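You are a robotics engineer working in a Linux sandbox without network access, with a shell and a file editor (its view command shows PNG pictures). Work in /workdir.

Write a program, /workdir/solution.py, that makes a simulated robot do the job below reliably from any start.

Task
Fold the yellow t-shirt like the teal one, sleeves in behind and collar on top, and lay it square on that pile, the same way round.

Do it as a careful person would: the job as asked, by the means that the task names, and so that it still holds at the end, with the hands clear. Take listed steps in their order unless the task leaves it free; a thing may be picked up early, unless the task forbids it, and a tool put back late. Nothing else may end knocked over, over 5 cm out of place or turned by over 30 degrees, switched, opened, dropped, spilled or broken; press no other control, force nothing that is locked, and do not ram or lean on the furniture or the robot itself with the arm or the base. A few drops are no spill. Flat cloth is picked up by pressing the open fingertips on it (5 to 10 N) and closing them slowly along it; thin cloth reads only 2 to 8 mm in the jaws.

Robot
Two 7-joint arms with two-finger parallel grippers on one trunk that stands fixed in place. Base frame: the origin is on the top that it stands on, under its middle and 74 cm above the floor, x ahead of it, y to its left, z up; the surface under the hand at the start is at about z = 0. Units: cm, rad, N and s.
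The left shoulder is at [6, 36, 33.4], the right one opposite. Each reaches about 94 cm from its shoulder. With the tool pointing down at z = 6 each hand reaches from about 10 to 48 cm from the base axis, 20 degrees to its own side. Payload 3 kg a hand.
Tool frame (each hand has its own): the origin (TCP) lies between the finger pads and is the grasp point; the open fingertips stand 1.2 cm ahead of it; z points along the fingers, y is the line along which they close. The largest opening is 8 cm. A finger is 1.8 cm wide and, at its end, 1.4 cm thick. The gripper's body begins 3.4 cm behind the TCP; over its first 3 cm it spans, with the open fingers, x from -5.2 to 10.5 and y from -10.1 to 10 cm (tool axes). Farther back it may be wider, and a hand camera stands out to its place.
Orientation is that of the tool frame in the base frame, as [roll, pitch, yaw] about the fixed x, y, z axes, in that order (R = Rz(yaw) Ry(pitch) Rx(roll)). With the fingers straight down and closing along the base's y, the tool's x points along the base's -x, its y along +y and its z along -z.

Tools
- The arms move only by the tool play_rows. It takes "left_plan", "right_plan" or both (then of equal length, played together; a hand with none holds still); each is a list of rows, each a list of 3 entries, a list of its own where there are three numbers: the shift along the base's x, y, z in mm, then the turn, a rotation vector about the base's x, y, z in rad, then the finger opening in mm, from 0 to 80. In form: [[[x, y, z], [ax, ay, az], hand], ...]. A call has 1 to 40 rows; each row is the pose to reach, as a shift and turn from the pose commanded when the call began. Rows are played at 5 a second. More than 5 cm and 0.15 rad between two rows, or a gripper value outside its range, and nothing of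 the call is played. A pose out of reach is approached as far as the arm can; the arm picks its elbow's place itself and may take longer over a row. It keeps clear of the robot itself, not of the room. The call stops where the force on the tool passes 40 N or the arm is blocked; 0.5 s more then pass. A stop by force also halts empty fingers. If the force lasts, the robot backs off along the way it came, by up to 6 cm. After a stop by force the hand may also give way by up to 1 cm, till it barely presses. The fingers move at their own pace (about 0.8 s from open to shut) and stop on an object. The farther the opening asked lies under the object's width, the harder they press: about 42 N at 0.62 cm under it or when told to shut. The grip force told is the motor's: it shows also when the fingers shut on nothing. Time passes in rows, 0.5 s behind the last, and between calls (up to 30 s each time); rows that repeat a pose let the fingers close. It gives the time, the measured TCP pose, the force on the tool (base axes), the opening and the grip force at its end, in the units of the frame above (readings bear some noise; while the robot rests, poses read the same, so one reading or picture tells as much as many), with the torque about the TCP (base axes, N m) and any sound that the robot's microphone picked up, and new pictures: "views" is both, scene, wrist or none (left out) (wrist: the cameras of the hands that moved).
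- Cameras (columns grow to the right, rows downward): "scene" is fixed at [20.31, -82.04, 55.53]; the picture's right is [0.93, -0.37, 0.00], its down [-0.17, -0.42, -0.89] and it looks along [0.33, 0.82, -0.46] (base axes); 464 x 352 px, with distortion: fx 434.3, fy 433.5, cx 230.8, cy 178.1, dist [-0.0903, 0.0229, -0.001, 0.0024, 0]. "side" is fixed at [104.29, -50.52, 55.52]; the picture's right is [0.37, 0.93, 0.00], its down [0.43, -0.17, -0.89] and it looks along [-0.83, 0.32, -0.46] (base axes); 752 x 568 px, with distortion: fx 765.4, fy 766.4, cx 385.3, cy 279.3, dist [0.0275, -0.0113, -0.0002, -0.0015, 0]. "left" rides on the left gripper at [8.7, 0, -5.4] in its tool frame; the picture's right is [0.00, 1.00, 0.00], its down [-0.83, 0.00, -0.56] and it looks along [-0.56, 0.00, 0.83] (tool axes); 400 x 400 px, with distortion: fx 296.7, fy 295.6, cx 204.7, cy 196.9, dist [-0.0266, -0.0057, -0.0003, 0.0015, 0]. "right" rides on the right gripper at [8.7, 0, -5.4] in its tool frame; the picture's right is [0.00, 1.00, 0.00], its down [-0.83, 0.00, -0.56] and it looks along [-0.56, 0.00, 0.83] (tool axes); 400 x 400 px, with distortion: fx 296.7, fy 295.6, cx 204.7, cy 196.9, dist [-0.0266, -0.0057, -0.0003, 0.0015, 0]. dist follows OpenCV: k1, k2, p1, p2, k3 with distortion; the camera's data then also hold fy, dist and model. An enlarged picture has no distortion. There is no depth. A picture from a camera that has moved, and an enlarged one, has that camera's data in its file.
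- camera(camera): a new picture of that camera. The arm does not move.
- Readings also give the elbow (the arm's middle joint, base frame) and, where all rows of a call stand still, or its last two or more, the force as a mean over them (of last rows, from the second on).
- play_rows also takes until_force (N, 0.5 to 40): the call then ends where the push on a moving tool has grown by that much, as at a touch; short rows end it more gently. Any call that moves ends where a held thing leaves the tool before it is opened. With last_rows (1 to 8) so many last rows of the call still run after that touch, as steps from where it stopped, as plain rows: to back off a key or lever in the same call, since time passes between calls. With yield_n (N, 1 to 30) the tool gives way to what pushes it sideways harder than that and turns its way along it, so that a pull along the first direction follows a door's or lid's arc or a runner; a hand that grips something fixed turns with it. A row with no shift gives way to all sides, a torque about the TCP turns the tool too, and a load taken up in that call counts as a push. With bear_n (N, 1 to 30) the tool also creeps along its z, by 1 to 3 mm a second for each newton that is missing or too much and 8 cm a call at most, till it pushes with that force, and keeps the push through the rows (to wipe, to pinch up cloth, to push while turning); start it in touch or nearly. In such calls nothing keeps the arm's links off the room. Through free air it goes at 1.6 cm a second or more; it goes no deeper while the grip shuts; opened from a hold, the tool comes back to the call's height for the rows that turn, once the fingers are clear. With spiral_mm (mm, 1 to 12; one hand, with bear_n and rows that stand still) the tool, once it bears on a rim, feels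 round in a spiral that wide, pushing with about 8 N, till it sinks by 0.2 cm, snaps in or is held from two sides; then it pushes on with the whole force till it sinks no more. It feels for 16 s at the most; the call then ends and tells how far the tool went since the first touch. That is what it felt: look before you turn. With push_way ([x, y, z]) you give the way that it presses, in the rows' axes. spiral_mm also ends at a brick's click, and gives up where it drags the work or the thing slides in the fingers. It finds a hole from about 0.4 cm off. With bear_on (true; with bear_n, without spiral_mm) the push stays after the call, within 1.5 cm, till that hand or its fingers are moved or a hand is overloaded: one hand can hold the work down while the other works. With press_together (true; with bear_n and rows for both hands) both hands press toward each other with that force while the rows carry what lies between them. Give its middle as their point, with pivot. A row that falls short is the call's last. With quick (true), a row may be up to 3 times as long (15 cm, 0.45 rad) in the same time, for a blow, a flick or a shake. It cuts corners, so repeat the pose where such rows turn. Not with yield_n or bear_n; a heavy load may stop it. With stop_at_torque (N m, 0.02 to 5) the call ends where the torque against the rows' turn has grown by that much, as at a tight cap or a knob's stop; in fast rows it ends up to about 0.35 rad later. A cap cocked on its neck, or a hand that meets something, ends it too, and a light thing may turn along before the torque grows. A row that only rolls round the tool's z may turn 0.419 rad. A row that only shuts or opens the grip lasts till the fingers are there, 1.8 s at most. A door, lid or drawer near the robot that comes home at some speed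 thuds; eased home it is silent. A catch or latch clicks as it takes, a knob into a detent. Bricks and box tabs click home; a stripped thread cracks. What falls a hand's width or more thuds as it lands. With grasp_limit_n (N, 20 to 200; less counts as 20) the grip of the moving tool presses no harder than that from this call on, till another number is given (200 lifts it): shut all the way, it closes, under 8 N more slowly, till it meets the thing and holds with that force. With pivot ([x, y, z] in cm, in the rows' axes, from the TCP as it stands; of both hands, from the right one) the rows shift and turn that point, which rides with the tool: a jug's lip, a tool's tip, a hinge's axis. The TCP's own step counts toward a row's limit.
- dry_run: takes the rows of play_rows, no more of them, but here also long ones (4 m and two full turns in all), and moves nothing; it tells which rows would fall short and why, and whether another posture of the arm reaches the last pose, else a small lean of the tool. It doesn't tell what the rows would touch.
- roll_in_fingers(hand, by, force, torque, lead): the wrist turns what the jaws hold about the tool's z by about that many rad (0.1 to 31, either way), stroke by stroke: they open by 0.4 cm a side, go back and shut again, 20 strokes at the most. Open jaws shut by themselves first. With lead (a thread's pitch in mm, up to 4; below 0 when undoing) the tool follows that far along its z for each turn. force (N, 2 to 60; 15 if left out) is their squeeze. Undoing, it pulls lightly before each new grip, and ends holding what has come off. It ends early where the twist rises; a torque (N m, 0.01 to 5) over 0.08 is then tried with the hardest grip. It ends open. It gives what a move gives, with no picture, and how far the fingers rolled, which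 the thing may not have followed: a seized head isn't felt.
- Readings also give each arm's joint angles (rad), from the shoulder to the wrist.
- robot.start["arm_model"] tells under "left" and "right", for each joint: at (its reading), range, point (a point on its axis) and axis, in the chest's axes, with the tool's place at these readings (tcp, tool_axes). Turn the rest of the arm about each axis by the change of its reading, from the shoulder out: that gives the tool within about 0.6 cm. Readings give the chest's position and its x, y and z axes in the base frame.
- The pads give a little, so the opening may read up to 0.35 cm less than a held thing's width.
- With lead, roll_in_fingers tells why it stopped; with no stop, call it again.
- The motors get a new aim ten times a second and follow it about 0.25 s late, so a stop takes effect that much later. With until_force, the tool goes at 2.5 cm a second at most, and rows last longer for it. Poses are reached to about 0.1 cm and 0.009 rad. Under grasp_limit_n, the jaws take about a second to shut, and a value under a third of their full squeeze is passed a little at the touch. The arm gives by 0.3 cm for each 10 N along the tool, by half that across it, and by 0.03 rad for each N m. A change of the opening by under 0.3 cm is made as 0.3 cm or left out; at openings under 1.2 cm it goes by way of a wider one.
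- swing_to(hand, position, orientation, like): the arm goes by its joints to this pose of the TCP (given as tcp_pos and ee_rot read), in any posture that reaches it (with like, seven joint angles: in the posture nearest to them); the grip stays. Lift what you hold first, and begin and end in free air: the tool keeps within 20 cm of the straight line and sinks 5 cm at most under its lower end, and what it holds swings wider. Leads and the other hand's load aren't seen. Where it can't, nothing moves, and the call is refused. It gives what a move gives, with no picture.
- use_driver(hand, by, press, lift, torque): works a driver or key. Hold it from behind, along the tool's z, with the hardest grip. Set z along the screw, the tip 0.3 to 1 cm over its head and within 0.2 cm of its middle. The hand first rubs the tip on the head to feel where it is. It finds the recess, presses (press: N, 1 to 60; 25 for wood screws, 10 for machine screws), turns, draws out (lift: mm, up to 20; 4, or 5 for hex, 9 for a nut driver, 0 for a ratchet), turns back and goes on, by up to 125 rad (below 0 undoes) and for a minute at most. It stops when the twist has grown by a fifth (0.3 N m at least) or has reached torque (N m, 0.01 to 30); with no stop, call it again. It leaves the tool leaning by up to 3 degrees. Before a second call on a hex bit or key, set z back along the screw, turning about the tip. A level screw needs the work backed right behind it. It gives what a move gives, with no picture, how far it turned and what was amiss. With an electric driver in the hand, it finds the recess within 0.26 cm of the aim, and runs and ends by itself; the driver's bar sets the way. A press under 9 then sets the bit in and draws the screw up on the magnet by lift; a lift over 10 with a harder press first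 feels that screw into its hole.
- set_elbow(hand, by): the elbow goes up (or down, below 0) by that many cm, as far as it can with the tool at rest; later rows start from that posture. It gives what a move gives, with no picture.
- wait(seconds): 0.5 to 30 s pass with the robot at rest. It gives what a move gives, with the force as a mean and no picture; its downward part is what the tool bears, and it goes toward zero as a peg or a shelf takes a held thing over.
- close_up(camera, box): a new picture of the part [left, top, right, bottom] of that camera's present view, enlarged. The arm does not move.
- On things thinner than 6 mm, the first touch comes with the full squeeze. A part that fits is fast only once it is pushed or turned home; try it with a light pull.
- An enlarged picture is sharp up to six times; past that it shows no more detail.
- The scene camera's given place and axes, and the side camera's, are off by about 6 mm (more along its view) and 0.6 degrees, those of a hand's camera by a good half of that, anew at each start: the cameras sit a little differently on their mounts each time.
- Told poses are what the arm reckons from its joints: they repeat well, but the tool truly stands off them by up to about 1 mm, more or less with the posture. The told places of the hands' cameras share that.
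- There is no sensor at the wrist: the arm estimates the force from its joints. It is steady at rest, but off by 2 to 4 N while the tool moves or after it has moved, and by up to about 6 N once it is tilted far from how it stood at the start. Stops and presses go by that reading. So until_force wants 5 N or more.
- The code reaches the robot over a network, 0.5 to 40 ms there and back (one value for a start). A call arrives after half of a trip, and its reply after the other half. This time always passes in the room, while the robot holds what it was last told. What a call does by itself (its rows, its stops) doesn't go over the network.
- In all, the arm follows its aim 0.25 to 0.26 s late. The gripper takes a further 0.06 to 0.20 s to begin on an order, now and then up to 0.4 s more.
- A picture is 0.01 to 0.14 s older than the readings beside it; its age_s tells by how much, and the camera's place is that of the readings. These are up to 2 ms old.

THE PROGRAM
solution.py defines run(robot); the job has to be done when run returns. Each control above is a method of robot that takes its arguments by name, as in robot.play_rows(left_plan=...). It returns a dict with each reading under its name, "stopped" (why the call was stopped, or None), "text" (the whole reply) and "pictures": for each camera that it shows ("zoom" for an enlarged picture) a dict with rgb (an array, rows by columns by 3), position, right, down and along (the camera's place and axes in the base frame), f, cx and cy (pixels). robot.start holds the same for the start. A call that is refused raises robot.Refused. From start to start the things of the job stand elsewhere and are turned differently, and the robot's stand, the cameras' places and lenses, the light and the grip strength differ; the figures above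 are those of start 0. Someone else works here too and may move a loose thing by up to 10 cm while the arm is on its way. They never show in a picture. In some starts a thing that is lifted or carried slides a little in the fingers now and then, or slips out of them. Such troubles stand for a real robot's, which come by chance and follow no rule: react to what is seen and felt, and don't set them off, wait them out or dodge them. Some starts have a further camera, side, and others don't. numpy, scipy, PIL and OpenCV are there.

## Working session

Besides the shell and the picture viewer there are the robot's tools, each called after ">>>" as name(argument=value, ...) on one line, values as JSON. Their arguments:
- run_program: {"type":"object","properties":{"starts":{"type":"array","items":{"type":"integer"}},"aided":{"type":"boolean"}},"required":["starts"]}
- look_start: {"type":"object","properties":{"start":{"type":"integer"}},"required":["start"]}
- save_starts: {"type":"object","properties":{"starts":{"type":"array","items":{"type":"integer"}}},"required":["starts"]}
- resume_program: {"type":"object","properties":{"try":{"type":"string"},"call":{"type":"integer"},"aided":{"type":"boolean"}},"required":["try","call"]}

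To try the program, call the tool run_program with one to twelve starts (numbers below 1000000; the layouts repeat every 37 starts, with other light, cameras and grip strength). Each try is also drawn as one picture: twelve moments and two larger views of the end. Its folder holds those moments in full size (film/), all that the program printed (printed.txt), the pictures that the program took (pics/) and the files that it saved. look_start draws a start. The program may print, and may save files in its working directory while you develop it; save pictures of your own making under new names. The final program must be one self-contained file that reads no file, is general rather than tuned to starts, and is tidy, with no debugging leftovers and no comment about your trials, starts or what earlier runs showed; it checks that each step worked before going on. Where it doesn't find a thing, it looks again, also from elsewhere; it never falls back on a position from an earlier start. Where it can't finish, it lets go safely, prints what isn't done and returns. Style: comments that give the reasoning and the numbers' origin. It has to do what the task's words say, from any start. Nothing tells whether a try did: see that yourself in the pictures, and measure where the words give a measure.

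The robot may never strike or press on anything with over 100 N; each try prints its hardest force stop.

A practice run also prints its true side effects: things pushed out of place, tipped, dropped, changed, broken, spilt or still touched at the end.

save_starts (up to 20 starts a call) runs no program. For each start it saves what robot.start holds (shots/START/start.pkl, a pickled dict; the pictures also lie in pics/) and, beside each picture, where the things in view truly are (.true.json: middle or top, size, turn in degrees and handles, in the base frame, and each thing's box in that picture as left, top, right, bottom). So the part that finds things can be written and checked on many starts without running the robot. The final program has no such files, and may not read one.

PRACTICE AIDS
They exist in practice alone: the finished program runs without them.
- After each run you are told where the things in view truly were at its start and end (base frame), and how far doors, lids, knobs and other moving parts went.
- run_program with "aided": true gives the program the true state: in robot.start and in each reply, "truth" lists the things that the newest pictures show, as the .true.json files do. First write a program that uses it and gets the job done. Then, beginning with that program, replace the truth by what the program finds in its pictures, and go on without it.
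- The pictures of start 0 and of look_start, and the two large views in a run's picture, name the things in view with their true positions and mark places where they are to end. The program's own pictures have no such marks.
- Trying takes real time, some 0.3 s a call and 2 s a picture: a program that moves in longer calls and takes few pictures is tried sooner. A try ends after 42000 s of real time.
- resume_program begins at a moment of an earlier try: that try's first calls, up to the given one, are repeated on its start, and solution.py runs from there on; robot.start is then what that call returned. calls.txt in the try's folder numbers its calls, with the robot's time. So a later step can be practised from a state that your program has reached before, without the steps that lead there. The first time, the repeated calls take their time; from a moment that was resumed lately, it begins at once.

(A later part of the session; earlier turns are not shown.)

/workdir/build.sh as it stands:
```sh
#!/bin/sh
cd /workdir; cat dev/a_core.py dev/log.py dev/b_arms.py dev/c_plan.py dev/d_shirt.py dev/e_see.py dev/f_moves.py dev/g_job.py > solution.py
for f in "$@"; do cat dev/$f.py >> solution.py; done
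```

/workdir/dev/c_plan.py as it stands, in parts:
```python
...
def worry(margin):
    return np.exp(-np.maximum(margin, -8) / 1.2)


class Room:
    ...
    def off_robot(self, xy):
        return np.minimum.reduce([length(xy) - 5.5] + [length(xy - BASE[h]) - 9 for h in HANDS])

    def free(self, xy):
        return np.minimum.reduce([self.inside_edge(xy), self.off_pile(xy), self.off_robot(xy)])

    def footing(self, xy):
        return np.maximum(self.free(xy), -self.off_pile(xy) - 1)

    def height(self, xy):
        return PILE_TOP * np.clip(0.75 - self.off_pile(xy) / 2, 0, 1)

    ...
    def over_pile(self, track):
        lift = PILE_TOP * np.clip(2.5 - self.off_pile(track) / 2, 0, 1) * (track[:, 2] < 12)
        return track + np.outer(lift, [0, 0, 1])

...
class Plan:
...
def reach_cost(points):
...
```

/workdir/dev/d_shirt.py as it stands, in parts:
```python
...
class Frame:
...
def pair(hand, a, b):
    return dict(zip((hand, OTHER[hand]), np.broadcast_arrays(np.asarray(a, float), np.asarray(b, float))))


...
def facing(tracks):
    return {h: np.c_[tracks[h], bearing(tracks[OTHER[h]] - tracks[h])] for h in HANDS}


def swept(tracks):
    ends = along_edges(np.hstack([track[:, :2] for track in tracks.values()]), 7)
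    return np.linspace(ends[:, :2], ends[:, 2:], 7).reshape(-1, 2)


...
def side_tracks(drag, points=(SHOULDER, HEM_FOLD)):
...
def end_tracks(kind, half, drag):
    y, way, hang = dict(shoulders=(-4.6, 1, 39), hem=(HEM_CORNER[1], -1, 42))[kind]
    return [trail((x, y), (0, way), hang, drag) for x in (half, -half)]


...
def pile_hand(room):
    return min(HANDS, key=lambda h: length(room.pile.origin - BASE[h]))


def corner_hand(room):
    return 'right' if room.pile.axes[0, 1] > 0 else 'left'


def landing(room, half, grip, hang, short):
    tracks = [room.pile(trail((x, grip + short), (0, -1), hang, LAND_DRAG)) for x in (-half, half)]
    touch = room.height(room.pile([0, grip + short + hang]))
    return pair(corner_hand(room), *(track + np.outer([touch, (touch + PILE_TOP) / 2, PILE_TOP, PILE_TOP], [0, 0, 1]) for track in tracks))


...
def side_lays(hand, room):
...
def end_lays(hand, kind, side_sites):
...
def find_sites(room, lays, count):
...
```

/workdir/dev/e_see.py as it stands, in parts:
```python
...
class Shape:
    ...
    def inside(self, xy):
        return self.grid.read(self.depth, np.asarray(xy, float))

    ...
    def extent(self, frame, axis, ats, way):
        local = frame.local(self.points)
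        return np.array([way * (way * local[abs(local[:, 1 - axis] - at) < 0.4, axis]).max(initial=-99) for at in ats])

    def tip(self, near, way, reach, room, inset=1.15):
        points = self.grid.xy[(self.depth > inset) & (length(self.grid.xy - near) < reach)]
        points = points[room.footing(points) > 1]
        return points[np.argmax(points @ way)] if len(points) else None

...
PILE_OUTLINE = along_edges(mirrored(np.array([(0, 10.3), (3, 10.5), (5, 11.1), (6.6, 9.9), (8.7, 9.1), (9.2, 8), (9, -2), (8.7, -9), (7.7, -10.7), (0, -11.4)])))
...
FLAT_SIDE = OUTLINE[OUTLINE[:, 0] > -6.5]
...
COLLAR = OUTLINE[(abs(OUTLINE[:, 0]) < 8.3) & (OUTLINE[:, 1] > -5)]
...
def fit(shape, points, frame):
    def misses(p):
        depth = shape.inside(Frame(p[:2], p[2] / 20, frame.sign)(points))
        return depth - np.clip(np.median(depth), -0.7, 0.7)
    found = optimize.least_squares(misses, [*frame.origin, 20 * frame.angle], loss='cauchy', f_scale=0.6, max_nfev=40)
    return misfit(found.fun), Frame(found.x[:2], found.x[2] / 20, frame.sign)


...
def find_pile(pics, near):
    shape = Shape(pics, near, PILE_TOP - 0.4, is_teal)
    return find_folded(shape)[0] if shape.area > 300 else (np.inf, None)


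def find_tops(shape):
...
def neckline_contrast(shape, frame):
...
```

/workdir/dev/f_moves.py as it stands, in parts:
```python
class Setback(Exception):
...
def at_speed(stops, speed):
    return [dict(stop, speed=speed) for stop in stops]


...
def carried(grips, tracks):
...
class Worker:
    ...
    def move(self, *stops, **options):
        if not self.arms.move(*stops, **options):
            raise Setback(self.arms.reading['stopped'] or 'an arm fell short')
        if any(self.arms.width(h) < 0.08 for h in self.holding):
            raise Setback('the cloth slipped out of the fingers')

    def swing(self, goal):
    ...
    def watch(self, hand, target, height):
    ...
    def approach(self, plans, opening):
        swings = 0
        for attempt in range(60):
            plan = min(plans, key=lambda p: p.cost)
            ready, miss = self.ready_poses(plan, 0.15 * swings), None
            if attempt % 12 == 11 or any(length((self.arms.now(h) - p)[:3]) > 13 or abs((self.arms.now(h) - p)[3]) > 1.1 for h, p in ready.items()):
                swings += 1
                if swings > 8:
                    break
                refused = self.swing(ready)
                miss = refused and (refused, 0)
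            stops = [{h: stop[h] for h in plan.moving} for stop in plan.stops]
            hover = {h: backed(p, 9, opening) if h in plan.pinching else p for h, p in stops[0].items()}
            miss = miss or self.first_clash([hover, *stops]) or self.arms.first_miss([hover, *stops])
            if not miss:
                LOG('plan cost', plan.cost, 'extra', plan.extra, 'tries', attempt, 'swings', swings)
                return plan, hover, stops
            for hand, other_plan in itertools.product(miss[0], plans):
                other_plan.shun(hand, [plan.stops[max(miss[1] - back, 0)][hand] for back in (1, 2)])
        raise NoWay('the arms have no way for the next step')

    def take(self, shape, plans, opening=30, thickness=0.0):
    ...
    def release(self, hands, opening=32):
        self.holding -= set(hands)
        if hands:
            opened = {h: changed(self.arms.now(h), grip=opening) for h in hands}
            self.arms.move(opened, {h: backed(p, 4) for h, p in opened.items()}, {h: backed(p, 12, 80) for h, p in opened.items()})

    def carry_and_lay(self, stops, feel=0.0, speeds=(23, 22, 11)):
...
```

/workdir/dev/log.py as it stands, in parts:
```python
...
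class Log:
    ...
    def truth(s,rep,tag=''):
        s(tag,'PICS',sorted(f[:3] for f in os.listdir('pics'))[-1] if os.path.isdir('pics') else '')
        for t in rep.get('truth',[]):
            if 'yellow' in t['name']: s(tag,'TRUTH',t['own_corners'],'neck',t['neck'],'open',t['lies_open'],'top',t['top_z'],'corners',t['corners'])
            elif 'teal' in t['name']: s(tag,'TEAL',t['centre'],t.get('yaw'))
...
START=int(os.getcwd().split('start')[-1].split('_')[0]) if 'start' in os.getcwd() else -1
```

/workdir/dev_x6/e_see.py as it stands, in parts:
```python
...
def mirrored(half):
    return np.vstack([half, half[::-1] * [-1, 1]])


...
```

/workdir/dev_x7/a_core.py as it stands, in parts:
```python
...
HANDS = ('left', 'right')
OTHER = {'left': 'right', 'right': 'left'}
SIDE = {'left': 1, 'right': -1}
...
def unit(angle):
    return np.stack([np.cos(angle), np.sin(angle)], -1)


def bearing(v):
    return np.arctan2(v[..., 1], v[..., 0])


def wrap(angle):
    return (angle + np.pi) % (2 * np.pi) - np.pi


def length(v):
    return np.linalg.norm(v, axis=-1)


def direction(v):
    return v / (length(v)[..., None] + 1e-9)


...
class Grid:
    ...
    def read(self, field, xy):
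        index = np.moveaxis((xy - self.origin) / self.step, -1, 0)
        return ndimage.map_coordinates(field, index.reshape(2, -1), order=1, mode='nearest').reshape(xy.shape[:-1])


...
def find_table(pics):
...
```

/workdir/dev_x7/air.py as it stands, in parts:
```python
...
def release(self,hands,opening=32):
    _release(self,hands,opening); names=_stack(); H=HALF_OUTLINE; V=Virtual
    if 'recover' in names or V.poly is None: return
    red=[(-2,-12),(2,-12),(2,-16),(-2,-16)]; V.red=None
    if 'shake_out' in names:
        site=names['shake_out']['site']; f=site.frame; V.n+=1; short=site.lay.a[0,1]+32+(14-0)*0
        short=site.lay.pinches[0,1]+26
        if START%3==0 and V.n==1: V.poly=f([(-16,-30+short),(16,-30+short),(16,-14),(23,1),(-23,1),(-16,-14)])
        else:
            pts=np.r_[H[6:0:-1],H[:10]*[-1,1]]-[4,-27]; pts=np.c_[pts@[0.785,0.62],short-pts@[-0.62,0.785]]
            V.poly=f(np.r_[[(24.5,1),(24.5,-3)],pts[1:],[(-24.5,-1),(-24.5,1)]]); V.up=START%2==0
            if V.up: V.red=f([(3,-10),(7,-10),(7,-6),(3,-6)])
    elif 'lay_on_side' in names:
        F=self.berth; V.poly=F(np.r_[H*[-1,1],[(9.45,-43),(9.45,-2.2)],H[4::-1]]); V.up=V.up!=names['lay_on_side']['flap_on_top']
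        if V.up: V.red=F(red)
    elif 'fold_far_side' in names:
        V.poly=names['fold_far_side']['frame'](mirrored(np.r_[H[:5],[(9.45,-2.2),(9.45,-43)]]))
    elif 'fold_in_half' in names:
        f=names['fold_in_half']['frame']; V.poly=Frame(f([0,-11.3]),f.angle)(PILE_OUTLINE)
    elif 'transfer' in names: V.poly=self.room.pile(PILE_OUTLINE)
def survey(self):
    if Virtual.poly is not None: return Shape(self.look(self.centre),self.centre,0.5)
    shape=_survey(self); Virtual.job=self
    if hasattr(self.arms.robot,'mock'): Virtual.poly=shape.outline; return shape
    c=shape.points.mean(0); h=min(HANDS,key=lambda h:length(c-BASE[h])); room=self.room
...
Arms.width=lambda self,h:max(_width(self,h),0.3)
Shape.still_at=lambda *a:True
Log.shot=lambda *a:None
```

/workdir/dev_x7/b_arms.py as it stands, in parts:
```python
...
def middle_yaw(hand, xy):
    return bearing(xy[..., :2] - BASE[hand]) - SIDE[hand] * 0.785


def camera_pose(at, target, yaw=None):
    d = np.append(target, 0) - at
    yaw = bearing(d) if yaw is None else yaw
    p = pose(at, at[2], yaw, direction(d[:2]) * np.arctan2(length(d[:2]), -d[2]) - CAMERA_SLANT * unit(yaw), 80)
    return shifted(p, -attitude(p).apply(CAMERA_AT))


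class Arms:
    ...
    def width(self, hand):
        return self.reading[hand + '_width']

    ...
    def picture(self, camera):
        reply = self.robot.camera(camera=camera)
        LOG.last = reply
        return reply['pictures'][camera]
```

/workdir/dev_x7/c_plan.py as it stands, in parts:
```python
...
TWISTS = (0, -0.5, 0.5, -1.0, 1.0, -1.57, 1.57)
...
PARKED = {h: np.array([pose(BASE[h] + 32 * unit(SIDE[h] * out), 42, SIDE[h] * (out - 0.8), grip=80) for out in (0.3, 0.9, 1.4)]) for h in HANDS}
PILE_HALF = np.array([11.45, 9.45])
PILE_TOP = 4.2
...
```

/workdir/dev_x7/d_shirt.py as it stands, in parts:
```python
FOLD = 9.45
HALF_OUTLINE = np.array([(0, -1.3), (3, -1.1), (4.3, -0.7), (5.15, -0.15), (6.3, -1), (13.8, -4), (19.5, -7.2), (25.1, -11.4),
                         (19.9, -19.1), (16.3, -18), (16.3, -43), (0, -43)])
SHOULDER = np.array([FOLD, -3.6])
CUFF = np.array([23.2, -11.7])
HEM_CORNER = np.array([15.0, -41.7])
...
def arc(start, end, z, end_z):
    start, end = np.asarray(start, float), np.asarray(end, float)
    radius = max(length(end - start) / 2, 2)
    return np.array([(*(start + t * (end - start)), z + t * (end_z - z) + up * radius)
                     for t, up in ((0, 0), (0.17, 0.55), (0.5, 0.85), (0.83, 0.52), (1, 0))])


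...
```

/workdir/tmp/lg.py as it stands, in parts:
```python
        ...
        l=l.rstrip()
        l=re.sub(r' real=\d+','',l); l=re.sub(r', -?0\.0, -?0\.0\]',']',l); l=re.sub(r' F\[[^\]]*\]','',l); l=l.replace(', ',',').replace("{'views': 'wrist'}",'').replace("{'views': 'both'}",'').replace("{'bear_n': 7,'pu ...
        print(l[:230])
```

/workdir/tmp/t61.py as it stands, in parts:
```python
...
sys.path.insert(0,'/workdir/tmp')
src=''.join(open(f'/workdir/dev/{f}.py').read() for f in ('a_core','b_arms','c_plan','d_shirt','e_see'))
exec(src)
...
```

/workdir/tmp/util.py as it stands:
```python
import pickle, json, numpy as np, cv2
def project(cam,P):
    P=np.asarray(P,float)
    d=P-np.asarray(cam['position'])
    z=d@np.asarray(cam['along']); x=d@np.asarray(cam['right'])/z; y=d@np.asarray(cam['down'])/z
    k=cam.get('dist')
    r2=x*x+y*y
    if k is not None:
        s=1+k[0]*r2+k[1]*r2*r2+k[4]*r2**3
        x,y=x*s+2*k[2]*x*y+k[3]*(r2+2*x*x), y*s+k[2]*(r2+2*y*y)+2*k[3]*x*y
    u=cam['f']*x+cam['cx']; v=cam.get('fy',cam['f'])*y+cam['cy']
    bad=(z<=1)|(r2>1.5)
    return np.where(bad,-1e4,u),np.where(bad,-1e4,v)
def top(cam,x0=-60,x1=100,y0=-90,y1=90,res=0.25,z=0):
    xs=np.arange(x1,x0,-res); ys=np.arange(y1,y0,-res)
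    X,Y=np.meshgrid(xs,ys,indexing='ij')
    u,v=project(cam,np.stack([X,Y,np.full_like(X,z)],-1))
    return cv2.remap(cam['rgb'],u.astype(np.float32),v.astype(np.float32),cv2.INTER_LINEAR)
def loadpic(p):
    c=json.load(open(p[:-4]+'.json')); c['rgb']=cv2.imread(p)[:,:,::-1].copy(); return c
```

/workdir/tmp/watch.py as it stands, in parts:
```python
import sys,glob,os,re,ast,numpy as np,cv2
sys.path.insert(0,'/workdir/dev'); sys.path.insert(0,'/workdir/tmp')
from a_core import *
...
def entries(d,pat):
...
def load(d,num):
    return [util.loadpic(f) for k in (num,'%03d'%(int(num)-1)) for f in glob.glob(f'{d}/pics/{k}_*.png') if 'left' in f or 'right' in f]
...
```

```bash
cd /workdir && cat >> dev/e_see.py <<'EOF'


def face_up(shape, frame):
    return shape.printed > 1.5 or neckline_contrast(shape, frame) > 0.025


def hem_frame(corner, across, along):
    sign = np.sign(wrap(bearing(across) - bearing(along)))
    turned = Frame((0, 0), bearing(along + unit(bearing(across) - sign * np.pi / 2)), sign)
    return Frame(corner.apex - turned(HALF_OUTLINE[10]), turned.angle, sign)


def find_flat_sides(shape, corners):
    for corner in corners:
        for across, along in itertools.permutations(corner.edges):
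            hem = hem_frame(corner, across, along)
            fits = [fit(shape, COLLAR, Frame(hem([x, 0]), hem.angle, hem.sign)) for x in (-3, 0, 3)]
            for flaw, collar in sorted(fits, key=lambda f: f[0]):
                x, y = hem.local(collar.origin)
                LOG('   flat?', corner.apex, flaw, x, y, wrap(collar.angle - hem.angle)) if abs(x) < 8 and abs(y) < 8 else None
                if flaw < 0.3 and abs(x) < 4 and abs(y) < 3 and abs(wrap(collar.angle - hem.angle)) < 0.3:
                    yield flaw + 0.1 * abs(x), collar, hem
                    break


def squared(shape, heading):
    middle, _, degrees = cv2.minAreaRect(shape.outline.astype(np.float32))
    frame = Frame(middle, min(np.radians(degrees + 90 * np.arange(4)), key=lambda a: abs(wrap(a - heading))))
    reach = np.ptp(frame.local(shape.outline)[:, 1]) / 2
    ys = np.linspace(2.5 - reach, reach - 5, 10)
    slope, shift = np.polyfit(ys, (shape.extent(frame, 0, ys, 1) + shape.extent(frame, 0, ys, -1)) / 2, 1)
    return Frame(frame([shift, 0]), frame.angle - np.arctan(slope))
EOF
cat > dev/g_job.py <<'EOF'


class Job(Worker):
    def __init__(self, robot):
        super().__init__(robot)
        self.stage, self.centre, self.heading, self.berth = 'open', None, 0.0, None
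        self.known_sites, self.let_go, self.lays = {}, [], []
        self.shakes = self.slides = 0

    def sites(self, kind, hand):
        if (kind, hand) not in self.known_sites:
            if kind == 'side':
                lays = side_lays(hand, self.room)
            elif kind in ('shoulders', 'hem'):
                lays = end_lays(hand, kind, {(h, site.frame.sign): site for h in HANDS for site in self.sites('side', h)[::-1]})
            else:
                lays = dict(cone=cone_lays, wide=wide_lays)[kind](hand)
            self.known_sites[kind, hand] = find_sites(self.room, lays, dict(cone=10, side=50).get(kind, 20))
            LOG('sites', kind, hand, [round(float(s.total), 1) for s in self.known_sites[kind, hand][:3]])
        return self.known_sites[kind, hand]

    def survey(self):
        self.swing({h: camera_pose(np.array([33, 24 * SIDE[h], 72]), [40, 24 * SIDE[h]]) for h in HANDS})
        pics = [self.arms.picture(h) for h in HANDS]
        LOG.truth(LOG.last, 'SURVEY')
        pile = min((find_pile([pic], (35, 28 * SIDE[h])) for h, pic in zip(HANDS, pics)), key=lambda f: f[0])[1]
        self.room = Room(*find_table(pics), pile)
        LOG('room', self.room.edges, pile.origin, round(np.degrees(pile.angle)))
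        shape = max((Shape(pics, (35, y), self.cloth_height) for y in (-20, 25)), key=lambda s: s.area)
        self.centre = shape.points.mean(0)
        return shape

    def cloth_height(self, xy):
        return self.room.height(xy) + dict(strip=1.0, packet=1.7, landed=1.5).get(self.stage, 0.5)

    def watch_pile(self, target):
        hand = pile_hand(self.room)
        self.swing({OTHER[hand]: PARKED[OTHER[hand]][0]})
        return self.watch(hand, target, 46)

    def see_shirt(self):
        for _ in range(2):
            shape = Shape((self.watch_pile if self.stage == 'landed' else self.look)(self.centre), self.centre, self.cloth_height)
            LOG.truth(LOG.last, 'LOOK ' + self.stage)
            if shape.area < 100:
                return self.survey()
            before, self.centre = self.centre, shape.points.mean(0)
            if length(self.centre - before) < 15:
                break
        LOG('area', round(shape.area), 'print', shape.printed)
        return shape

    def inset(self, usual):
        return usual + 0.4 * min(self.empty_pinches, 3)

    def carry_plan(self, grips, tracks, cost, note, **options):
        tracks = carried(grips, tracks)
        cost += 0.3 * worry(self.room.off_robot(swept({h: track[1:5] for h, track in tracks.items()})).min())
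        cost += 0.003 * length(tracks['left'][4] - tracks['left'][1])
        return Plan(self.room, facing(tracks), [h for h in HANDS if h not in self.holding], cost, note, **options)

    def lay_plans(self, options):
        options = [(grips, tracks, site, cost, note) for grips, tracks, site, cost, note in options
                   if direction(grips['left'] - grips['right'])[1] > -0.75 and min(self.room.footing(grips[h][:2]) for h in HANDS if h not in self.holding) > 0.7]
        options.sort(key=lambda o: o[2].total + o[3] + min(reach_cost(o[0]) / 2, 5))
        return [self.carry_plan(grips, {h: self.room.over_pile(site.frame(track)) for h, track in tracks.items()}, site.cost + cost, (site, note), twist_cost=0.4)
                for grips, tracks, site, cost, note in options[:30]]

    def shake_out(self, shape, spot, heading, by_hem=False):
        plans = []
        for holder in self.holding or HANDS:
            sleeve_hand = OTHER[holder] if by_hem else holder
            later = min([site.total for site in self.sites('wide', sleeve_hand)] + [20])
            for site in self.sites('cone', holder)[:6]:
                high, low = site.frame(site.lay.tracks[holder][:2])
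                middle = [middle_yaw(holder, xy) for xy in (spot, high)]
                h0, h1 = middle + wrap(np.array([heading, site.frame.angle + np.pi]) - middle)
                track = [(*spot, h0), (*(spot + 0.15 * (high - spot))[:2], max(24, spot[2]), h0), (*(spot + high)[:2] / 2, 50, (h0 + h1) / 2),
                         (*high[:2], 55, h1), (*low, h1)]
                plans.append(Plan(self.room, {holder: track}, {holder} - self.holding, site.cost + 0.5 * later, (site.frame, sleeve_hand),
                                  (0,) if self.holding else TWISTS[:5] + (np.pi,)))
        stops, (frame, sleeve_hand) = self.take(shape, plans, 28, 0.2)
        self.stage, self.centre, self.let_go = 'open', frame([0, 15]), []
        self.shakes, self.lays = self.shakes + 1, []
        self.move(*stops)

        holder, = self.holding
        held = self.arms.now(holder)[:3]
        shape = Shape(self.watch(OTHER[holder], frame([0, 6]), 40), frame([0, 6]), self.cloth_height)
        LOG.truth(LOG.last, 'WATCH cone')
        points = shape.grid.xy[shape.depth > self.inset(1.0)]
        points = points[(length(points - frame([0, 4])) < 20) & (self.room.footing(points) > 1)]
        if not len(points):
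            raise Setback('the trailing tip is out of reach')
        grips = {holder: held, OTHER[holder]: self.room.spot(points[length(points - held[:2]).argmax()])}
        stops, (site, _) = self.take(shape, self.lay_plans((grips, site.lay.tracks, site, 0, None) for site in self.sites('wide', sleeve_hand)))
        LOG('WIDE', site.frame.origin, round(np.degrees(site.frame.angle)), site.frame.sign, 'sleeve hand', sleeve_hand, 'laycost', site.lay.cost)
        self.centre = site.frame([0, -15])
        self.let_go = self.carry_and_lay(stops, feel=2.0)

    def shoulder_grip(self, shape, top, x):
        return self.room.spot(top([x, np.clip(shape.extent(top, 1, [x], 1)[0], -5.5, -1) - self.inset(1.3)]))

    def side_options(self, grips, points, top, up, cost):
        for hand in HANDS:
            for site in self.sites('side', hand):
                flips = site.frame.sign != top.sign
                further = 1 if up != flips else 0 if flips else 2
                yield pair(hand, *grips), pair(hand, *side_tracks(site.lay.drag, points)), site, cost + 1.5 * further, not further

    def lay_on_side(self, shape, tops, corners):
        options, rough = [], False
        for flaw, collar, hem in find_flat_sides(shape, corners):
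            grips = self.shoulder_grip(shape, collar, GRIP_LINE), self.room.spot(hem([GRIP_LINE, -43 + self.inset(1.3)]))
            LOG('  side', collar.sign, 'chord', length(grips[0] - grips[1]), 'inside', shape.inside(grips[0][:2]), 'up', face_up(shape, collar))
            if shape.inside(grips[0][:2]) > 0.8:
                points = SHOULDER, SHOULDER - [0, length(grips[0] - grips[1]) + STRETCH]
                options += self.side_options(grips, points, collar, face_up(shape, collar), 2 * flaw)
        if ROUGH and not options and not self.lays:
            for flaw, top in tops[:1]:
                near = [tip for tip in self.let_go if length(tip - top([16.3, -43])) < 15]
                hem = shape.tip(near[0], top.axes[0] - top.axes[1], 7, self.room, self.inset(1.15)) if near else None
                if hem is not None and face_up(shape, top):
                    points, rough = (SHOULDER, (15, SHOULDER[1] - 37.3)), True
                    options += [o for o in self.side_options((self.shoulder_grip(shape, top, GRIP_LINE), self.room.spot(hem)), points, top, True, 0) if o[-1]]
        stops, (site, last) = self.take(shape, self.lay_plans(options))
        self.berth, self.centre, self.stage = site.frame, site.frame([-3, -20]), 'side' if last else 'open'
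        self.lays.append('side')
        LOG('SIDE berth', site.frame([0, -21.5]), round(np.degrees(site.frame.angle)), site.frame.sign, 'drag', site.lay.drag, 'rough', rough, 'last', last)
        self.carry_and_lay(stops, feel=0.8 if rough else 0)

    def end_options(self, kind, grips, up):
        half = (length((grips[0] - grips[1])[:2]) + STRETCH) / 2
        for hand, flips in itertools.product(HANDS, (False, True)):
            for site in self.sites(kind, hand):
                yield pair(hand, *grips[::-1 if flips else 1]), pair(hand, *end_tracks(kind, half, site.lay.drag)), site, 1.5 * (up == flips), flips

    def lay_by_end(self, shape, kind, options):
        stops, (site, flips) = self.take(shape, self.lay_plans(options if self.lays[-1:] != [kind] else []))
        self.centre = site.frame([0, -21])
        self.lays.append(kind)
        LOG('END LAY', kind, self.centre, round(np.degrees(site.frame.angle)), 'drag', site.lay.drag, 'flips', flips)
        self.carry_and_lay(stops)

    def lay_by_hem(self, shape, tops, corners):
        options = []
        for a, b in itertools.permutations(corners, 2):
            frame = Frame(b.apex, bearing(a.apex - b.apex) + np.pi / 2)
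            if abs(length(a.apex - b.apex) - 32) < 3.5 and all(frame.axes[1] @ sum(c.edges) > 0.7 and abs(c.edges @ frame.axes[0]).max() > 0.95 for c in (a, b)):
                options += self.end_options('hem', [self.room.spot(c.apex + self.inset(1.3) * sum(c.edges)) for c in (a, b)], shape.printed > 15)
        self.lay_by_end(shape, 'hem', options)

    def lay_by_shoulders(self, shape, tops, corners):
        options = []
        for _, top in tops[:1]:
            top = Frame(top.origin, top.angle)
            xs = np.arange(SHOULDER_X, 7, -0.5)
            seam = np.interp(xs, *HALF_OUTLINE[:8].T)
            flat = [xs[(shape.inside(top(np.c_[way * (xs + 1), seam - 1.8])) > 0.3) & (shape.extent(top, 1, way * xs, 1) < seam + 2.5)] * way for way in (1, -1)]
            LOG('  shoulders', [x[:1] for x in flat], 'up', face_up(shape, top))
            if all(len(x) for x in flat):
                options += self.end_options('shoulders', [self.shoulder_grip(shape, top, x[0]) for x in flat], face_up(shape, top))
        self.lay_by_end(shape, 'shoulders', options)

    def open_out(self, shape):
        tops = find_tops(shape)
        corners = [c for c in shape.corners() if c.flaw < 0.8 and shape.area > 550 and all(length(c.apex - top(CUFF)) > 11 for _, top in tops)]
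        LOG('tops', [(round(f, 2), t.sign) for f, t in tops], 'corners', [(round(float(c.flaw), 2), c.apex.round(1).tolist()) for c in shape.corners()[:4]])
        for lay in (self.lay_on_side, self.lay_by_hem, self.lay_by_shoulders) if len(self.lays) < 7 else ():
            try:
                return lay(shape, tops, corners)
            except NoWay as why:
                LOG('NoWay', lay.__name__, why)
        lobes = shape.lobes()
        if not self.shakes:
            lobes = sorted((lobe for lobe in lobes[1:] if lobe[0] > 0.8 * lobes[1][0]), key=lambda lobe: length(lobe[1] - lobes[0][1])) + lobes
        grips = [(top(CUFF), bearing(top([0, -25]) - top(CUFF)), False) for flaw, top in tops if flaw < 0.37]
        grips += [(c.apex + self.inset(1.3) * sum(c.edges), bearing(sum(c.edges)), True) for c in corners]
        grips += [(spot + self.inset(0) * unit(heading), heading, False) for _, spot, heading in lobes]
        for spot, heading, by_hem in [grip for grip in grips if self.room.footing(grip[0]) > 1.2][:4]:
            try:
                LOG('CONE', spot, 'by hem', by_hem)
                return self.shake_out(shape, self.room.spot(spot), heading, by_hem)
            except NoWay:
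                if self.holding:
                    raise
        raise Setback('no part of the shirt is in reach')

    def fold(self, shape, tracks, opening, thickness, speed):
        stops, _ = self.take(shape, [Plan(self.room, facing(pair(hand, *tracks)), twist_cost=0.3) for hand in HANDS], opening, thickness)
        self.move(*at_speed(stops, speed))
        self.release(HANDS)

    def fold_far_side(self, shape):
        far = [top for flaw, top in find_tops(shape) if top.sign != self.berth.sign and flaw < 0.45]
        if not far or face_up(shape, far[0]):
            return False
        flaw, frame = fit(shape, FLAT_SIDE, far[0])
        near = -shape.extent(frame, 0, np.arange(-39, -5, 3), -1)
        bottom = shape.extent(frame, 1, np.arange(-6, 14, 3), -1)
        cuff = shape.tip(far[0](CUFF), frame.axes[0] + 0.25 * frame.axes[1], 3.5, self.room, self.inset(0.9))
        hem = shape.tip(frame(HEM_CORNER), frame.axes[0] - frame.axes[1], 6, self.room, self.inset(1.0))
        worst = max(flaw / 0.5, abs(near - FOLD).max() / 2.0, abs(bottom + 43).max() / 2)
        LOG('half-laid flaw', flaw, 'worst', worst, 'near', near.round(1), 'bottom', bottom.round(1), 'far', shape.extent(frame, 0, np.arange(-39, -20, 3), 1).round(1))
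        if cuff is None or hem is None or worst > 1 + 0.2 * (self.lays.count('side') - 1):
            return False
        tracks = []
        for spot, edge, end_z in ((cuff, near[-4:].mean(), 3.5), (hem, near[:4].mean(), 3.0)):
            (x, y), z = frame.local(spot), self.room.spot(spot)[2]
            fold = FOLD + 0.7 + 0.6 * (FOLD - edge)
            tracks.append(frame(arc((x, y), (2 * fold - x - 0.5 * (z - 1.5), y), z, end_z)))
        self.fold(shape, tracks, 28, 0, 14)
        self.stage, self.centre, self.heading = 'strip', frame([0, -21]), frame.angle
        return True

    def fold_in_half(self, shape):
        frame = squared(shape, self.heading)
        frame = Frame(frame([0, shape.extent(frame, 1, [0], 1)[0] + 1.3]), frame.angle)
        flaw, collar = fit(shape, COLLAR, frame)
        edges = np.array([way * shape.extent(frame, 0, np.arange(-40, -5, 3), way) for way in (1, -1)])
        bottom = shape.extent(frame, 1, (1, -1) * (edges[:, 0] - 1.8), -1)
        LOG('strip collar', flaw, frame.local(collar.origin), wrap(collar.angle - frame.angle), 'edges', edges.round(1), 'bottom', bottom)
        if flaw > 0.4 or abs(frame.local(collar.origin)[0]) > 2 or abs(edges - FOLD).max() > 2.5 or abs(bottom + 43).max() > 4:
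            return False
        tracks = []
        for way, edge, y in zip((1, -1), edges[:, 0], bottom + self.inset(1.1)):
            track = arc((way * (edge - self.inset(0.8)), y), (way * (edges[:, 0].mean() - 0.8), -48.6 - y), 1.5, 4.2)
            tracks.append(frame(track + np.outer([0, 1, 1, 1, 0.6], [way * SPREAD, 0, 0])))
        self.fold(shape, tracks, 36, 0.15, 16)
        self.stage, self.centre = 'packet', frame([0, -11])
        return True

    def measure_packet(self, shape):
        frame = squared(shape, self.heading)
        local = frame.local(shape.outline)
        size = np.ptp(local, axis=0)
        frame = Frame(frame([0, local[:, 1].min() + size[1] / 2]), frame.angle)
        ys = np.linspace(2.5 - size[1] / 2, size[1] / 2 - 4.5, 7)
        LOG('packet size', size, 'right', shape.extent(frame, 0, ys, 1).round(1), 'left', shape.extent(frame, 0, ys, -1).round(1),
            'fold', shape.extent(frame, 1, np.arange(-7.5, 8, 2.5), -1).round(1), 'top', shape.extent(frame, 1, np.arange(-7.5, 8, 2.5), 1).round(1))
        return (frame, size) if abs(size - 2 * PILE_HALF[::-1]).max() < 4.5 else (None, size)

    def transfer(self, shape):
        frame, size = self.measure_packet(shape)
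        if not frame:
            return False
        flaw, pile = find_pile(self.watch_pile(self.room.pile.origin), self.room.pile.origin)
        LOG.truth(LOG.last, 'WATCH pile')
        LOG('pile', flaw, pile and (pile.origin.round(1), round(np.degrees(pile.angle), 1)))
        pile = self.room.pile = pile if flaw < 0.5 else self.room.pile
        y = shape.extent(frame, 1, [-6.5, 6.5], -1).mean() + self.inset(1.3)
        xs = np.array([shape.extent(frame, 0, [y + 1], way)[0] - way * self.inset(1.0) for way in (1, -1)])
        grips = pair(corner_hand(self.room), *(self.room.spot(frame([x, y])) for x in xs))
        plans = [self.carry_plan(grips, landing(self.room, (xs[0] - xs[1] + SPREAD) / 2, y, size[1] / 2 - y, short), 0.2 * short, short, twist_cost=0.5)
                 for short in (0, *range(9, 22, 2))]
        stops, short = self.take(shape, plans, 38, 0.5)
        LOG('TRANSFER', short)
        self.stage, self.centre, self.heading, self.slides = 'landed', pile([0, short]), pile.angle, 0
        self.carry_and_lay(stops, speeds=(17, 14, 10))
        return True

    def square_up(self, shape):
        frame, size = self.measure_packet(shape)
        if not frame:
            return False
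        pile = self.room.pile
        off, turn = pile.local(frame.origin), wrap(frame.angle - pile.angle)
        LOG('LANDED off', off, 'turn', np.degrees(turn))
        if abs(off[0]) < 1.4 and off[1] < 1.4 or self.slides >= 2:
            self.stage = 'done'
            return True
        axis = int(off[1] > abs(off[0]))
        way = -np.sign(off[axis])
        grip = np.eye(2)[axis] * (shape.extent(frame, axis, [0], way)[0] - way * self.inset(1.3))
        start, end = self.room.spot(frame(grip)), pile(grip)
        yaw = pile.angle + axis * np.pi / 2 + turn * np.array([1, 1, 0.5, 0, 0])
        track = np.c_[start[:2] + np.outer([0, 0.08, 0.5, 0.95, 1], end - start[:2]), [start[2], *PILE_TOP + np.array([DRAG_Z, DRAG_Z, DRAG_Z, 2.4])], yaw]
        hand = pile_hand(self.room)
        stops, _ = self.take(shape, [Plan(self.room, {hand: track}, [hand], twists=(0, np.pi), twist_cost=0,
                                          leans=[(t, 0) for t in (0, 0.25, -0.25, 0.5, -0.5)] + [(0, -0.3), (0, -0.5)])], 38, 0.5)
        LOG('SLIDE', axis, way)
        self.centre, self.slides = pile.origin, self.slides + 1
        self.move(*at_speed(stops, 8))
        self.release([hand], 38)
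        return True

    def recover(self):
        self.holding = {h for h in self.holding if self.arms.width(h) > 0.08}
        high = [h for h in self.holding if self.arms.now(h)[2] > 12]
        keeper = max(high, key=lambda h: self.room.free(self.arms.now(h)[:2]), default=None)
        self.release([h for h in HANDS if h != keeper and self.arms.grip[h] < 50])
        if keeper:
            now = self.arms.now(keeper)
            self.shake_out(None, now[:3], now[3])

    def run(self):
        shape = self.survey()
        steps = dict(side=self.fold_far_side, strip=self.fold_in_half, packet=self.transfer, landed=self.square_up)
        setbacks = 0
        while self.arms.reading['time_s'] < TIME[self.stage] and setbacks < 8:
            try:
                if shape is None:
                    self.recover()
                elif self.stage == 'open' or not steps[self.stage](shape):
                    self.stage = 'open'
                    if self.arms.reading['time_s'] > TIME['open']:
                        break
                    self.open_out(shape)
                if self.stage == 'done':
                    return
                shape = self.see_shirt()
            except Setback as why:
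                LOG('SETBACK', why)
                setbacks, shape = setbacks + 1, None
        self.release(list(self.holding))
EOF
cat > dev/x9.py <<'EOF'


def run(robot):
    global ROUGH, STRETCH, SHOULDER_X, SPREAD, DRAG_Z, TIME
    k = STARTS.index(START) if START in STARTS else START
    ROUGH = k < 3
    STRETCH = 0.7
    SHOULDER_X = (12.5, 11, 9.5)[k % 3]
    SPREAD = (0.3, 0.8)[k % 2]
    DRAG_Z = (2.6, 3.4)[k // 2 % 2]
    TIME = dict(open=230, side=270, strip=300, packet=330, landed=380)
    LOG('variant', ROUGH, SHOULDER_X, SPREAD, DRAG_Z)
    try:
        Job(robot).run()
    except Exception:
        import traceback
        LOG('FAILED', traceback.format_exc()[-900:])


STARTS = [3, 4, 12, 0, 9, 11, 21, 30, 15, 1, 5, 8]
EOF
cat > tmp/t62.py <<'EOF'
import sys,glob,numpy as np
sys.path.insert(0,'/workdir/tmp')
src=''.join(open(f'/workdir/dev/{f}.py').read() for f in ('a_core','b_arms','c_plan','d_shirt','e_see'))
LOG=lambda *a:None
exec(src)
import watch
for d in sys.argv[1:]:
    for tag,num,tr in watch.entries(d,'LOOK (open|side)'):
        pics=watch.load(d,num); c=np.array(tr)[:,:2].mean(0)
        sh=Shape(pics,c,0.5); tops=find_tops(sh)
        corners=[c for c in sh.corners() if c.flaw < 0.8 and sh.area > 550 and all(length(c.apex - top(CUFF)) > 11 for _, top in tops)]
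        fl=[(round(f,2),int(c.sign),h.local(c.origin).round(1).tolist()) for f,c,h in find_flat_sides(sh,corners)]
        hem=[1 for a,b in itertools.permutations(corners,2) for frame in [Frame(b.apex, bearing(a.apex - b.apex) + np.pi / 2)] if abs(length(a.apex - b.apex) - 32) < 3.5 and all(frame.axes[1] @ sum(c.edges) > 0.7 and abs(c.edges @ frame.axes[0]).max() > 0.95 for c in (a, b))]
        sho=None
        for _,top in tops[:1]:
            top = Frame(top.origin, top.angle); xs = np.arange(12.5, 7, -0.5); seam = np.interp(xs, *HALF_OUTLINE[:8].T)
            sho = [(xs[(sh.inside(top(np.c_[way * (xs + 1), seam - 1.8])) > 0.3) & (sh.extent(top, 1, way * xs, 1) < seam + 2.5)] * way)[:1].tolist() for way in (1, -1)]
        print(d[-7:],num,'tops',[(round(f,2),t.sign) for f,t in tops],'flat',str(fl).replace('np.float64',''),'hem',len(hem),'sho',sho)
EOF
OMP_NUM_THREADS=1 python tmp/t62.py runs/016_start*
```

```text
_start0 034 tops [(0.12, -1)] flat [] hem 0 sho [[11.0], [-12.5]]
_start0 054 tops [(0.17, -1)] flat [((0.2), -1, [-0.3, -0.8]), ((0.54), -1, [2.7, -0.4])] hem 0 sho [[], [-12.5]]
_start0 071 tops [(0.12, -1), (0.36, -1)] flat [] hem 0 sho [[], [-12.5]]
_start0 089 tops [(0.45, -1)] flat [((0.44), -1, [1.6, -0.2])] hem 0 sho [[], [-9.0]]
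_start0 106 tops [(0.22, -1)] flat [] hem 0 sho [[], [-12.5]]
_start0 122 tops [(0.44, -1)] flat [] hem 0 sho [[], []]
_start0 138 tops [(0.26, -1)] flat [] hem 0 sho [[], [-12.5]]
_start0 166 tops [] flat [] hem 0 sho None
_start1 034 tops [] flat [] hem 0 sho None
_start1 060 tops [(0.19, 1)] flat [] hem 0 sho [[12.5], []]
_start1 098 tops [] flat [] hem 0 sho None
_start1 127 tops [] flat [] hem 0 sho None
_start1 152 tops [(0.31, -1)] flat [] hem 0 sho [[], [-12.5]]
_start1 174 tops [] flat [] hem 0 sho None
_start1 231 tops [(0.26, -1)] flat [] hem 0 sho [[], [-12.5]]
start11 035 tops [] flat [] hem 1 sho None
start11 063 tops [(0.1, -1), (0.52, 1)] flat [] hem 0 sho [[12.5], [-12.5]]
start11 082 tops [(0.21, -1)] flat [] hem 0 sho [[7.5], [-12.5]]
start11 098 tops [(0.22, -1)] flat [] hem 0 sho [[7.5], [-12.5]]
start11 123 tops [(0.11, -1)] flat [] hem 0 sho [[12.5], [-12.5]]
start11 141 tops [(0.24, -1)] flat [] hem 0 sho [[7.5], [-12.5]]
start11 156 tops [(0.19, -1)] flat [] hem 0 sho [[], [-12.5]]
start12 036 tops [(0.15, -1)] flat [] hem 0 sho [[11.0], [-12.5]]
start12 056 tops [(0.24, -1)] flat [((0.22), -1, [0.2, -1.1])] hem 0 sho [[], [-12.5]]
start12 073 tops [(0.15, -1)] flat [((0.2), -1, [-0.5, -0.7])] hem 0 sho [[], [-12.5]]
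start12 090 tops [(0.37, -1)] flat [((0.38), -1, [1.9, -0.8])] hem 0 sho [[], [-12.5]]
start15 035 tops [(0.09, -1), (0.44, 1)] flat [] hem 0 sho [[12.5], [-12.5]]
start15 054 tops [(0.24, -1)] flat [((0.24), -1, [0.8, 0.8])] hem 0 sho [[], [-12.5]]
start15 071 tops [(0.13, -1)] flat [] hem 0 sho [[], [-12.5]]
start15 088 tops [(0.36, -1)] flat [((0.32), -1, [1.6, -0.0])] hem 0 sho [[], [-12.5]]
start21 041 tops [] flat [] hem 0 sho None
_start3 036 tops [(0.1, -1), (0.52, 1)] flat [] hem 0 sho [[12.5], [-12.5]]
_start3 055 tops [(0.18, -1)] flat [((0.24), -1, [1.5, 0.6])] hem 0 sho [[7.5], [-12.5]]
start30 036 tops [(0.11, -1), (0.38, 1)] flat [] hem 0 sho [[12.5], [-12.5]]
start30 055 tops [(0.18, -1)] flat [((0.19), -1, [0.6, -0.7])] hem 0 sho [[], [-12.5]]
start30 072 tops [(0.11, -1)] flat [((0.14), -1, [-0.4, -0.3])] hem 0 sho [[], [-12.5]]
start30 089 tops [(0.13, -1)] flat [((0.19), -1, [0.6, -0.2])] hem 0 sho [[], [-12.5]]
start30 106 tops [(0.14, -1)] flat [((0.13), -1, [0.2, -0.3])] hem 0 sho [[], [-12.5]]
_start4 034 tops [(0.12, -1)] flat [] hem 0 sho [[10.5], [-12.5]]
_start4 053 tops [(0.21, -1)] flat [((0.22), -1, [0.6, 0.1])] hem 0 sho [[], [-12.5]]
_start4 070 tops [(0.14, -1)] flat [((0.11), -1, [0.1, -0.5])] hem 0 sho [[7.5], [-12.5]]
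_start4 087 tops [(0.19, -1)] flat [((0.28), -1, [1.5, 0.8])] hem 0 sho [[], [-12.5]]
_start4 104 tops [(0.17, -1)] flat [((0.14), -1, [0.0, 0.4])] hem 0 sho [[], [-12.5]]
_start4 120 tops [(0.42, -1)] flat [((0.32), -1, [2.0, -0.3])] hem 0 sho [[], [-11.0]]
_start5 035 tops [] flat [] hem 1 sho None
_start5 091 tops [] flat [] hem 1 sho None
_start5 135 tops [(0.17, -1)] flat [] hem 0 sho [[12.5], [-12.5]]
_start5 148 tops [(0.28, -1)] flat [] hem 0 sho [[12.5], [-12.5]]
_start5 166 tops [(0.26, -1)] flat [] hem 0 sho [[], [-12.5]]
_start5 192 tops [] flat [] hem 0 sho None
_start8 035 tops [(0.52, -1)] flat [] hem 0 sho [[12.0], [-12.5]]
_start8 054 tops [(0.33, 1)] flat [] hem 0 sho [[12.5], []]
_start8 088 tops [] flat [] hem 0 sho None
_start8 115 tops [(0.51, -1)] flat [] hem 0 sho [[12.5], [-12.5]]
_start8 132 tops [(0.36, 1)] flat [((0.55), 1, [-3.2, -1.9])] hem 0 sho [[10.0], [-8.5]]
_start8 151 tops [(0.36, 1)] flat [((0.21), 1, [-0.4, -0.4])] hem 0 sho [[12.5], []]
_start8 163 tops [(0.33, 1)] flat [((0.29), 1, [-1.1, -1.2])] hem 0 sho [[12.5], []]
_start9 035 tops [(0.15, -1)] flat [] hem 0 sho [[10.5], [-12.5]]
_start9 054 tops [(0.2, -1)] flat [((0.12), -1, [0.4, -1.4]), ((0.4), 1, [3.2, -0.9])] hem 0 sho [[8.5], [-12.5]]
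_start9 143 tops [] flat [] hem 0 sho None
_start9 170 tops [] flat [] hem 1 sho None
_start9 196 tops [(0.36, -1)] flat [] hem 0 sho [[12.5], [-12.5]]
```

```bash
cd /workdir && sed -i 's/flaw < 0.3 and abs(x) < 4 and abs(y) < 3/flaw < 0.3 and -4 < x < 2.5 and abs(y) < 3/' dev/e_see.py && python - <<'EOF'
p='/workdir/dev/air.py'
s=open(p).read()
a=s.index("    if 'shake_out' in names:\n        site="); b=s.index("def survey(self)")
s=s[:a]+'''    if 'shake_out' in names:
        site=names['shake_out']['site']; f=site.frame; V.n+=1; short=site.lay.pinches[0,1]+12.9; V.up=START%2==0
        if START%3==0 and V.n==1: V.poly=f([(-16,-30+short),(16,-30+short),(16,-14),(23,1),(-23,1),(-16,-14)])
        else:
            pts=np.r_[H[6:0:-1],H[:10]*[-1,1]]-[4,-27]; pts=np.c_[pts@[0.785,0.62],short-pts@[-0.62,0.785]]
            V.poly=f(np.r_[[(24.5,1),(24.5,-3)],pts[1:],[(-24.5,-1),(-24.5,1)]])
            if V.up: V.red=f([(3,-10),(7,-10),(7,-6),(3,-6)])
    elif 'lay_by_end' in names:
        l=names['lay_by_end']; F=l['site'].frame; V.up=V.up!=l['flips']; V.poly=F(mirrored(H))
        if V.up: V.red=F(red)
    elif 'lay_on_side' in names:
        F=self.berth; V.poly=F(np.r_[H*[-1,1],[(9.1,-43),(9.1,-2.2)],H[4::-1]]); V.up=not names['lay_on_side']['last']
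        if V.up: V.red=F(red)
    elif 'fold_far_side' in names:
        V.poly=names['fold_far_side']['frame'](mirrored(np.r_[H[:5],[(9.1,-2.2),(9.1,-43)]]))
    elif 'fold_in_half' in names:
        f=names['fold_in_half']['frame']; V.poly=Frame(f([0,-11.3]),f.angle)(PILE_OUTLINE)
    elif 'transfer' in names: V.poly=self.room.pile(PILE_OUTLINE+[0,names['transfer']['short']])
    elif 'square_up' in names: V.poly=self.room.pile(PILE_OUTLINE)
'''+s[b:]
s=s.replace("Shape.still_at=lambda *a:True","Shape.change=lambda *a:0")
s=s.replace("red=[(-2,-12),(2,-12),(2,-16),(-2,-16)]","red=[(-3,-12),(3,-12),(3,-18),(-3,-18)]")
open(p,'w').write(s)
EOF
./build.sh x9 air && (OMP_NUM_THREADS=1 python tmp/mock.py 3 0 35 2 & OMP_NUM_THREADS=1 python tmp/mock.py 4 15 5 8 ; wait); for n in 3 0 35 2 4 15 5 8; do echo == $n; grep -E "^(FAILED|SETBACK|WIDE|END LAY|SIDE|TRANSFER|SLIDE|LANDED|NoWay|plan cost|  File|[A-Za-z]*Error)" tmp/mock/x_start$n/log.txt | grep -v "no place" | sed 's/plan cost/pc/; s/tries 0 //; s/swings.*//' | tr '\n' ';' | cut -c1-900; echo; done
```

```text
4 sim 148 cpu 24.9
15 sim 170 cpu 42.0
5 sim 157 cpu 32.7
8 sim 160 cpu 25.2
3 sim 170 cpu 36.4
0 sim 193 cpu 45.6
35 sim 169 cpu 31.3
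2 sim 301 cpu 19.8
== 3
pc 0.05 extra 0.05 ;pc 0.16 extra 0.11 ;WIDE [31.3, -25.99] 230 -1 sleeve hand right laycost 0.0;pc 0.45 extra 0.24 ;END LAY hem [40.27, -17.0] 150 drag 11 flips True;pc 1.25 extra 1.15 ;SIDE berth [42.0, -6.0] 140 1 drag 4 rough False last True;pc 0.05 extra 0.0 ;pc 0.02 extra 0.0 ;pc 2.02 extra 1.9 ;TRANSFER 9;LANDED off [0.02, 8.88] turn -0.33;pc 0.09 extra 0.0 ;SLIDE 1 -1.0;LANDED off [0.01, -0.31] turn -0.12;

== 0
pc 0.05 extra 0.05 ;pc 0.16 extra 0.1 ;WIDE [29.3, -25.99] 230 -1 sleeve hand right laycost 0.0;pc 0.47 extra 0.23 ;END LAY hem [38.27, -19.0] 150 drag 11 flips True;pc 2.79 extra 2.73 ;SIDE berth [32.0, -14.0] 140 -1 drag 14 rough False last False;pc 1.34 extra 1.28 ;SIDE berth [32.0, -14.0] 140 -1 drag 14 rough False last True;pc 0.0 extra 0.0 ;pc 0.31 extra 0.0 ;pc 2.76 extra 2.27 ;TRANSFER 11;LANDED off [-0.01, 10.89] turn -0.3;pc 0.32 extra 0.0 ;SLIDE 1 -1.0;LANDED off [0.02, -0.28] turn -0.02;

== 35
pc 0.05 extra 0.05 ;pc 0.17 extra 0.13 ;WIDE [29.86, -30.44] 220 -1 sleeve hand right laycost 0.0;pc 1.17 extra 0.87 ;END LAY shoulders [28.27, -13.0] 150 drag 7 flips True;pc 1.95 extra 1.59 ;SIDE berth [40.0, -10.0] 130 1 drag 4 rough False last True;pc 0.22 extra 0.0 ;pc 0.08 extra 0.0 ;pc 4.01 extra 2.68 ;TRANSFER 13;LANDED off [0.02, 12.82] turn 0.38;pc 0.35 extra 0.0 ;SLIDE 1 -1.0;LANDED off [-0.01, -0.34] turn 0.6;

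== 2
pc 1.16 extra 0.65 ;pc 1.46 extra 1.22 ;WIDE [21.62, 18.16] 160 -1 sleeve hand right laycost 0.0;pc 7.08 extra 5.97 ;SIDE berth [22.0, 0.0] 280 1 drag 14 rough True last True;pc 0.78 extra 0.0 ;SETBACK the arms have no way for the next step;SETBACK the arms have no way for the next step;SETBACK the arms have no way for the next step;SETBACK the arms have no way for the next step;SETBACK the arms have no way for the next step;SETBACK the arms have no way for the next step;

== 4
pc 0.09 extra 0.06 ;pc 0.33 extra 0.1 ;WIDE [29.56, -24.14] 230 1 sleeve hand left laycost 0.0;pc 1.18 extra 1.06 ;SIDE berth [32.0, -14.0] 140 -1 drag 14 rough True last True;pc 0.0 extra 0.0 ;pc 0.31 extra 0.0 ;pc 3.04 extra 1.86 ;TRANSFER 9;LANDED off [0.0, 8.86] turn 0.02;pc 0.35 extra 0.0 ;SLIDE 1 -1.0;LANDED off [-0.01, -0.29] turn 0.12;

== 15
pc 0.08 extra 0.08 ;pc 0.22 extra 0.13 ;WIDE [31.3, -29.99] 230 -1 sleeve hand right laycost 0.0;pc 0.69 extra 0.36 ;END LAY hem [40.47, -20.71] 140 drag 11 flips True;pc 1.88 extra 1.64 ;SIDE berth [40.0, -10.0] 130 1 drag 4 rough False last True;pc 0.23 extra 0.0 ;pc 0.08 extra 0.0 ;pc 3.09 extra 2.69 ;TRANSFER 13;LANDED off [-0.02, 12.86] turn 0.24;pc 0.02 extra 0.0 ;SLIDE 1 -1.0;LANDED off [-0.07, -0.33] turn 0.38;

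== 5
pc 0.41 extra 0.4 ;pc 0.9 extra 0.85 ;WIDE [22.86, 24.57] 160 1 sleeve hand left laycost 0.0;pc 1.38 extra 0.71 ;END LAY shoulders [24.27, 11.0] 210 drag 11 flips True;pc 3.82 extra 3.67 ;SIDE berth [28.0, 14.0] 220 1 drag 14 rough False last True;pc 0.11 extra 0.0 ;pc 0.66 extra 0.0 ;pc 1.16 extra 0.13 ;TRANSFER 0;LANDED off [0.04, -0.2] turn 0.0;

== 8
pc 0.63 extra 0.46 ;pc 1.05 extra 1.0 ;WIDE [24.37, 28.64] 150 1 sleeve hand left laycost 0.0;pc 2.83 extra 1.77 ;END LAY shoulders [23.32, 5.88] 110 drag 11 flips False;pc 6.11 extra 5.13 ;SIDE berth [24.0, 6.0] 120 -1 drag 4 rough False last True;pc 0.23 extra 0.0 ;pc 0.66 extra 0.0 ;pc 0.83 extra 0.11 ;TRANSFER 0;LANDED off [0.03, -0.41] turn -0.09;
```

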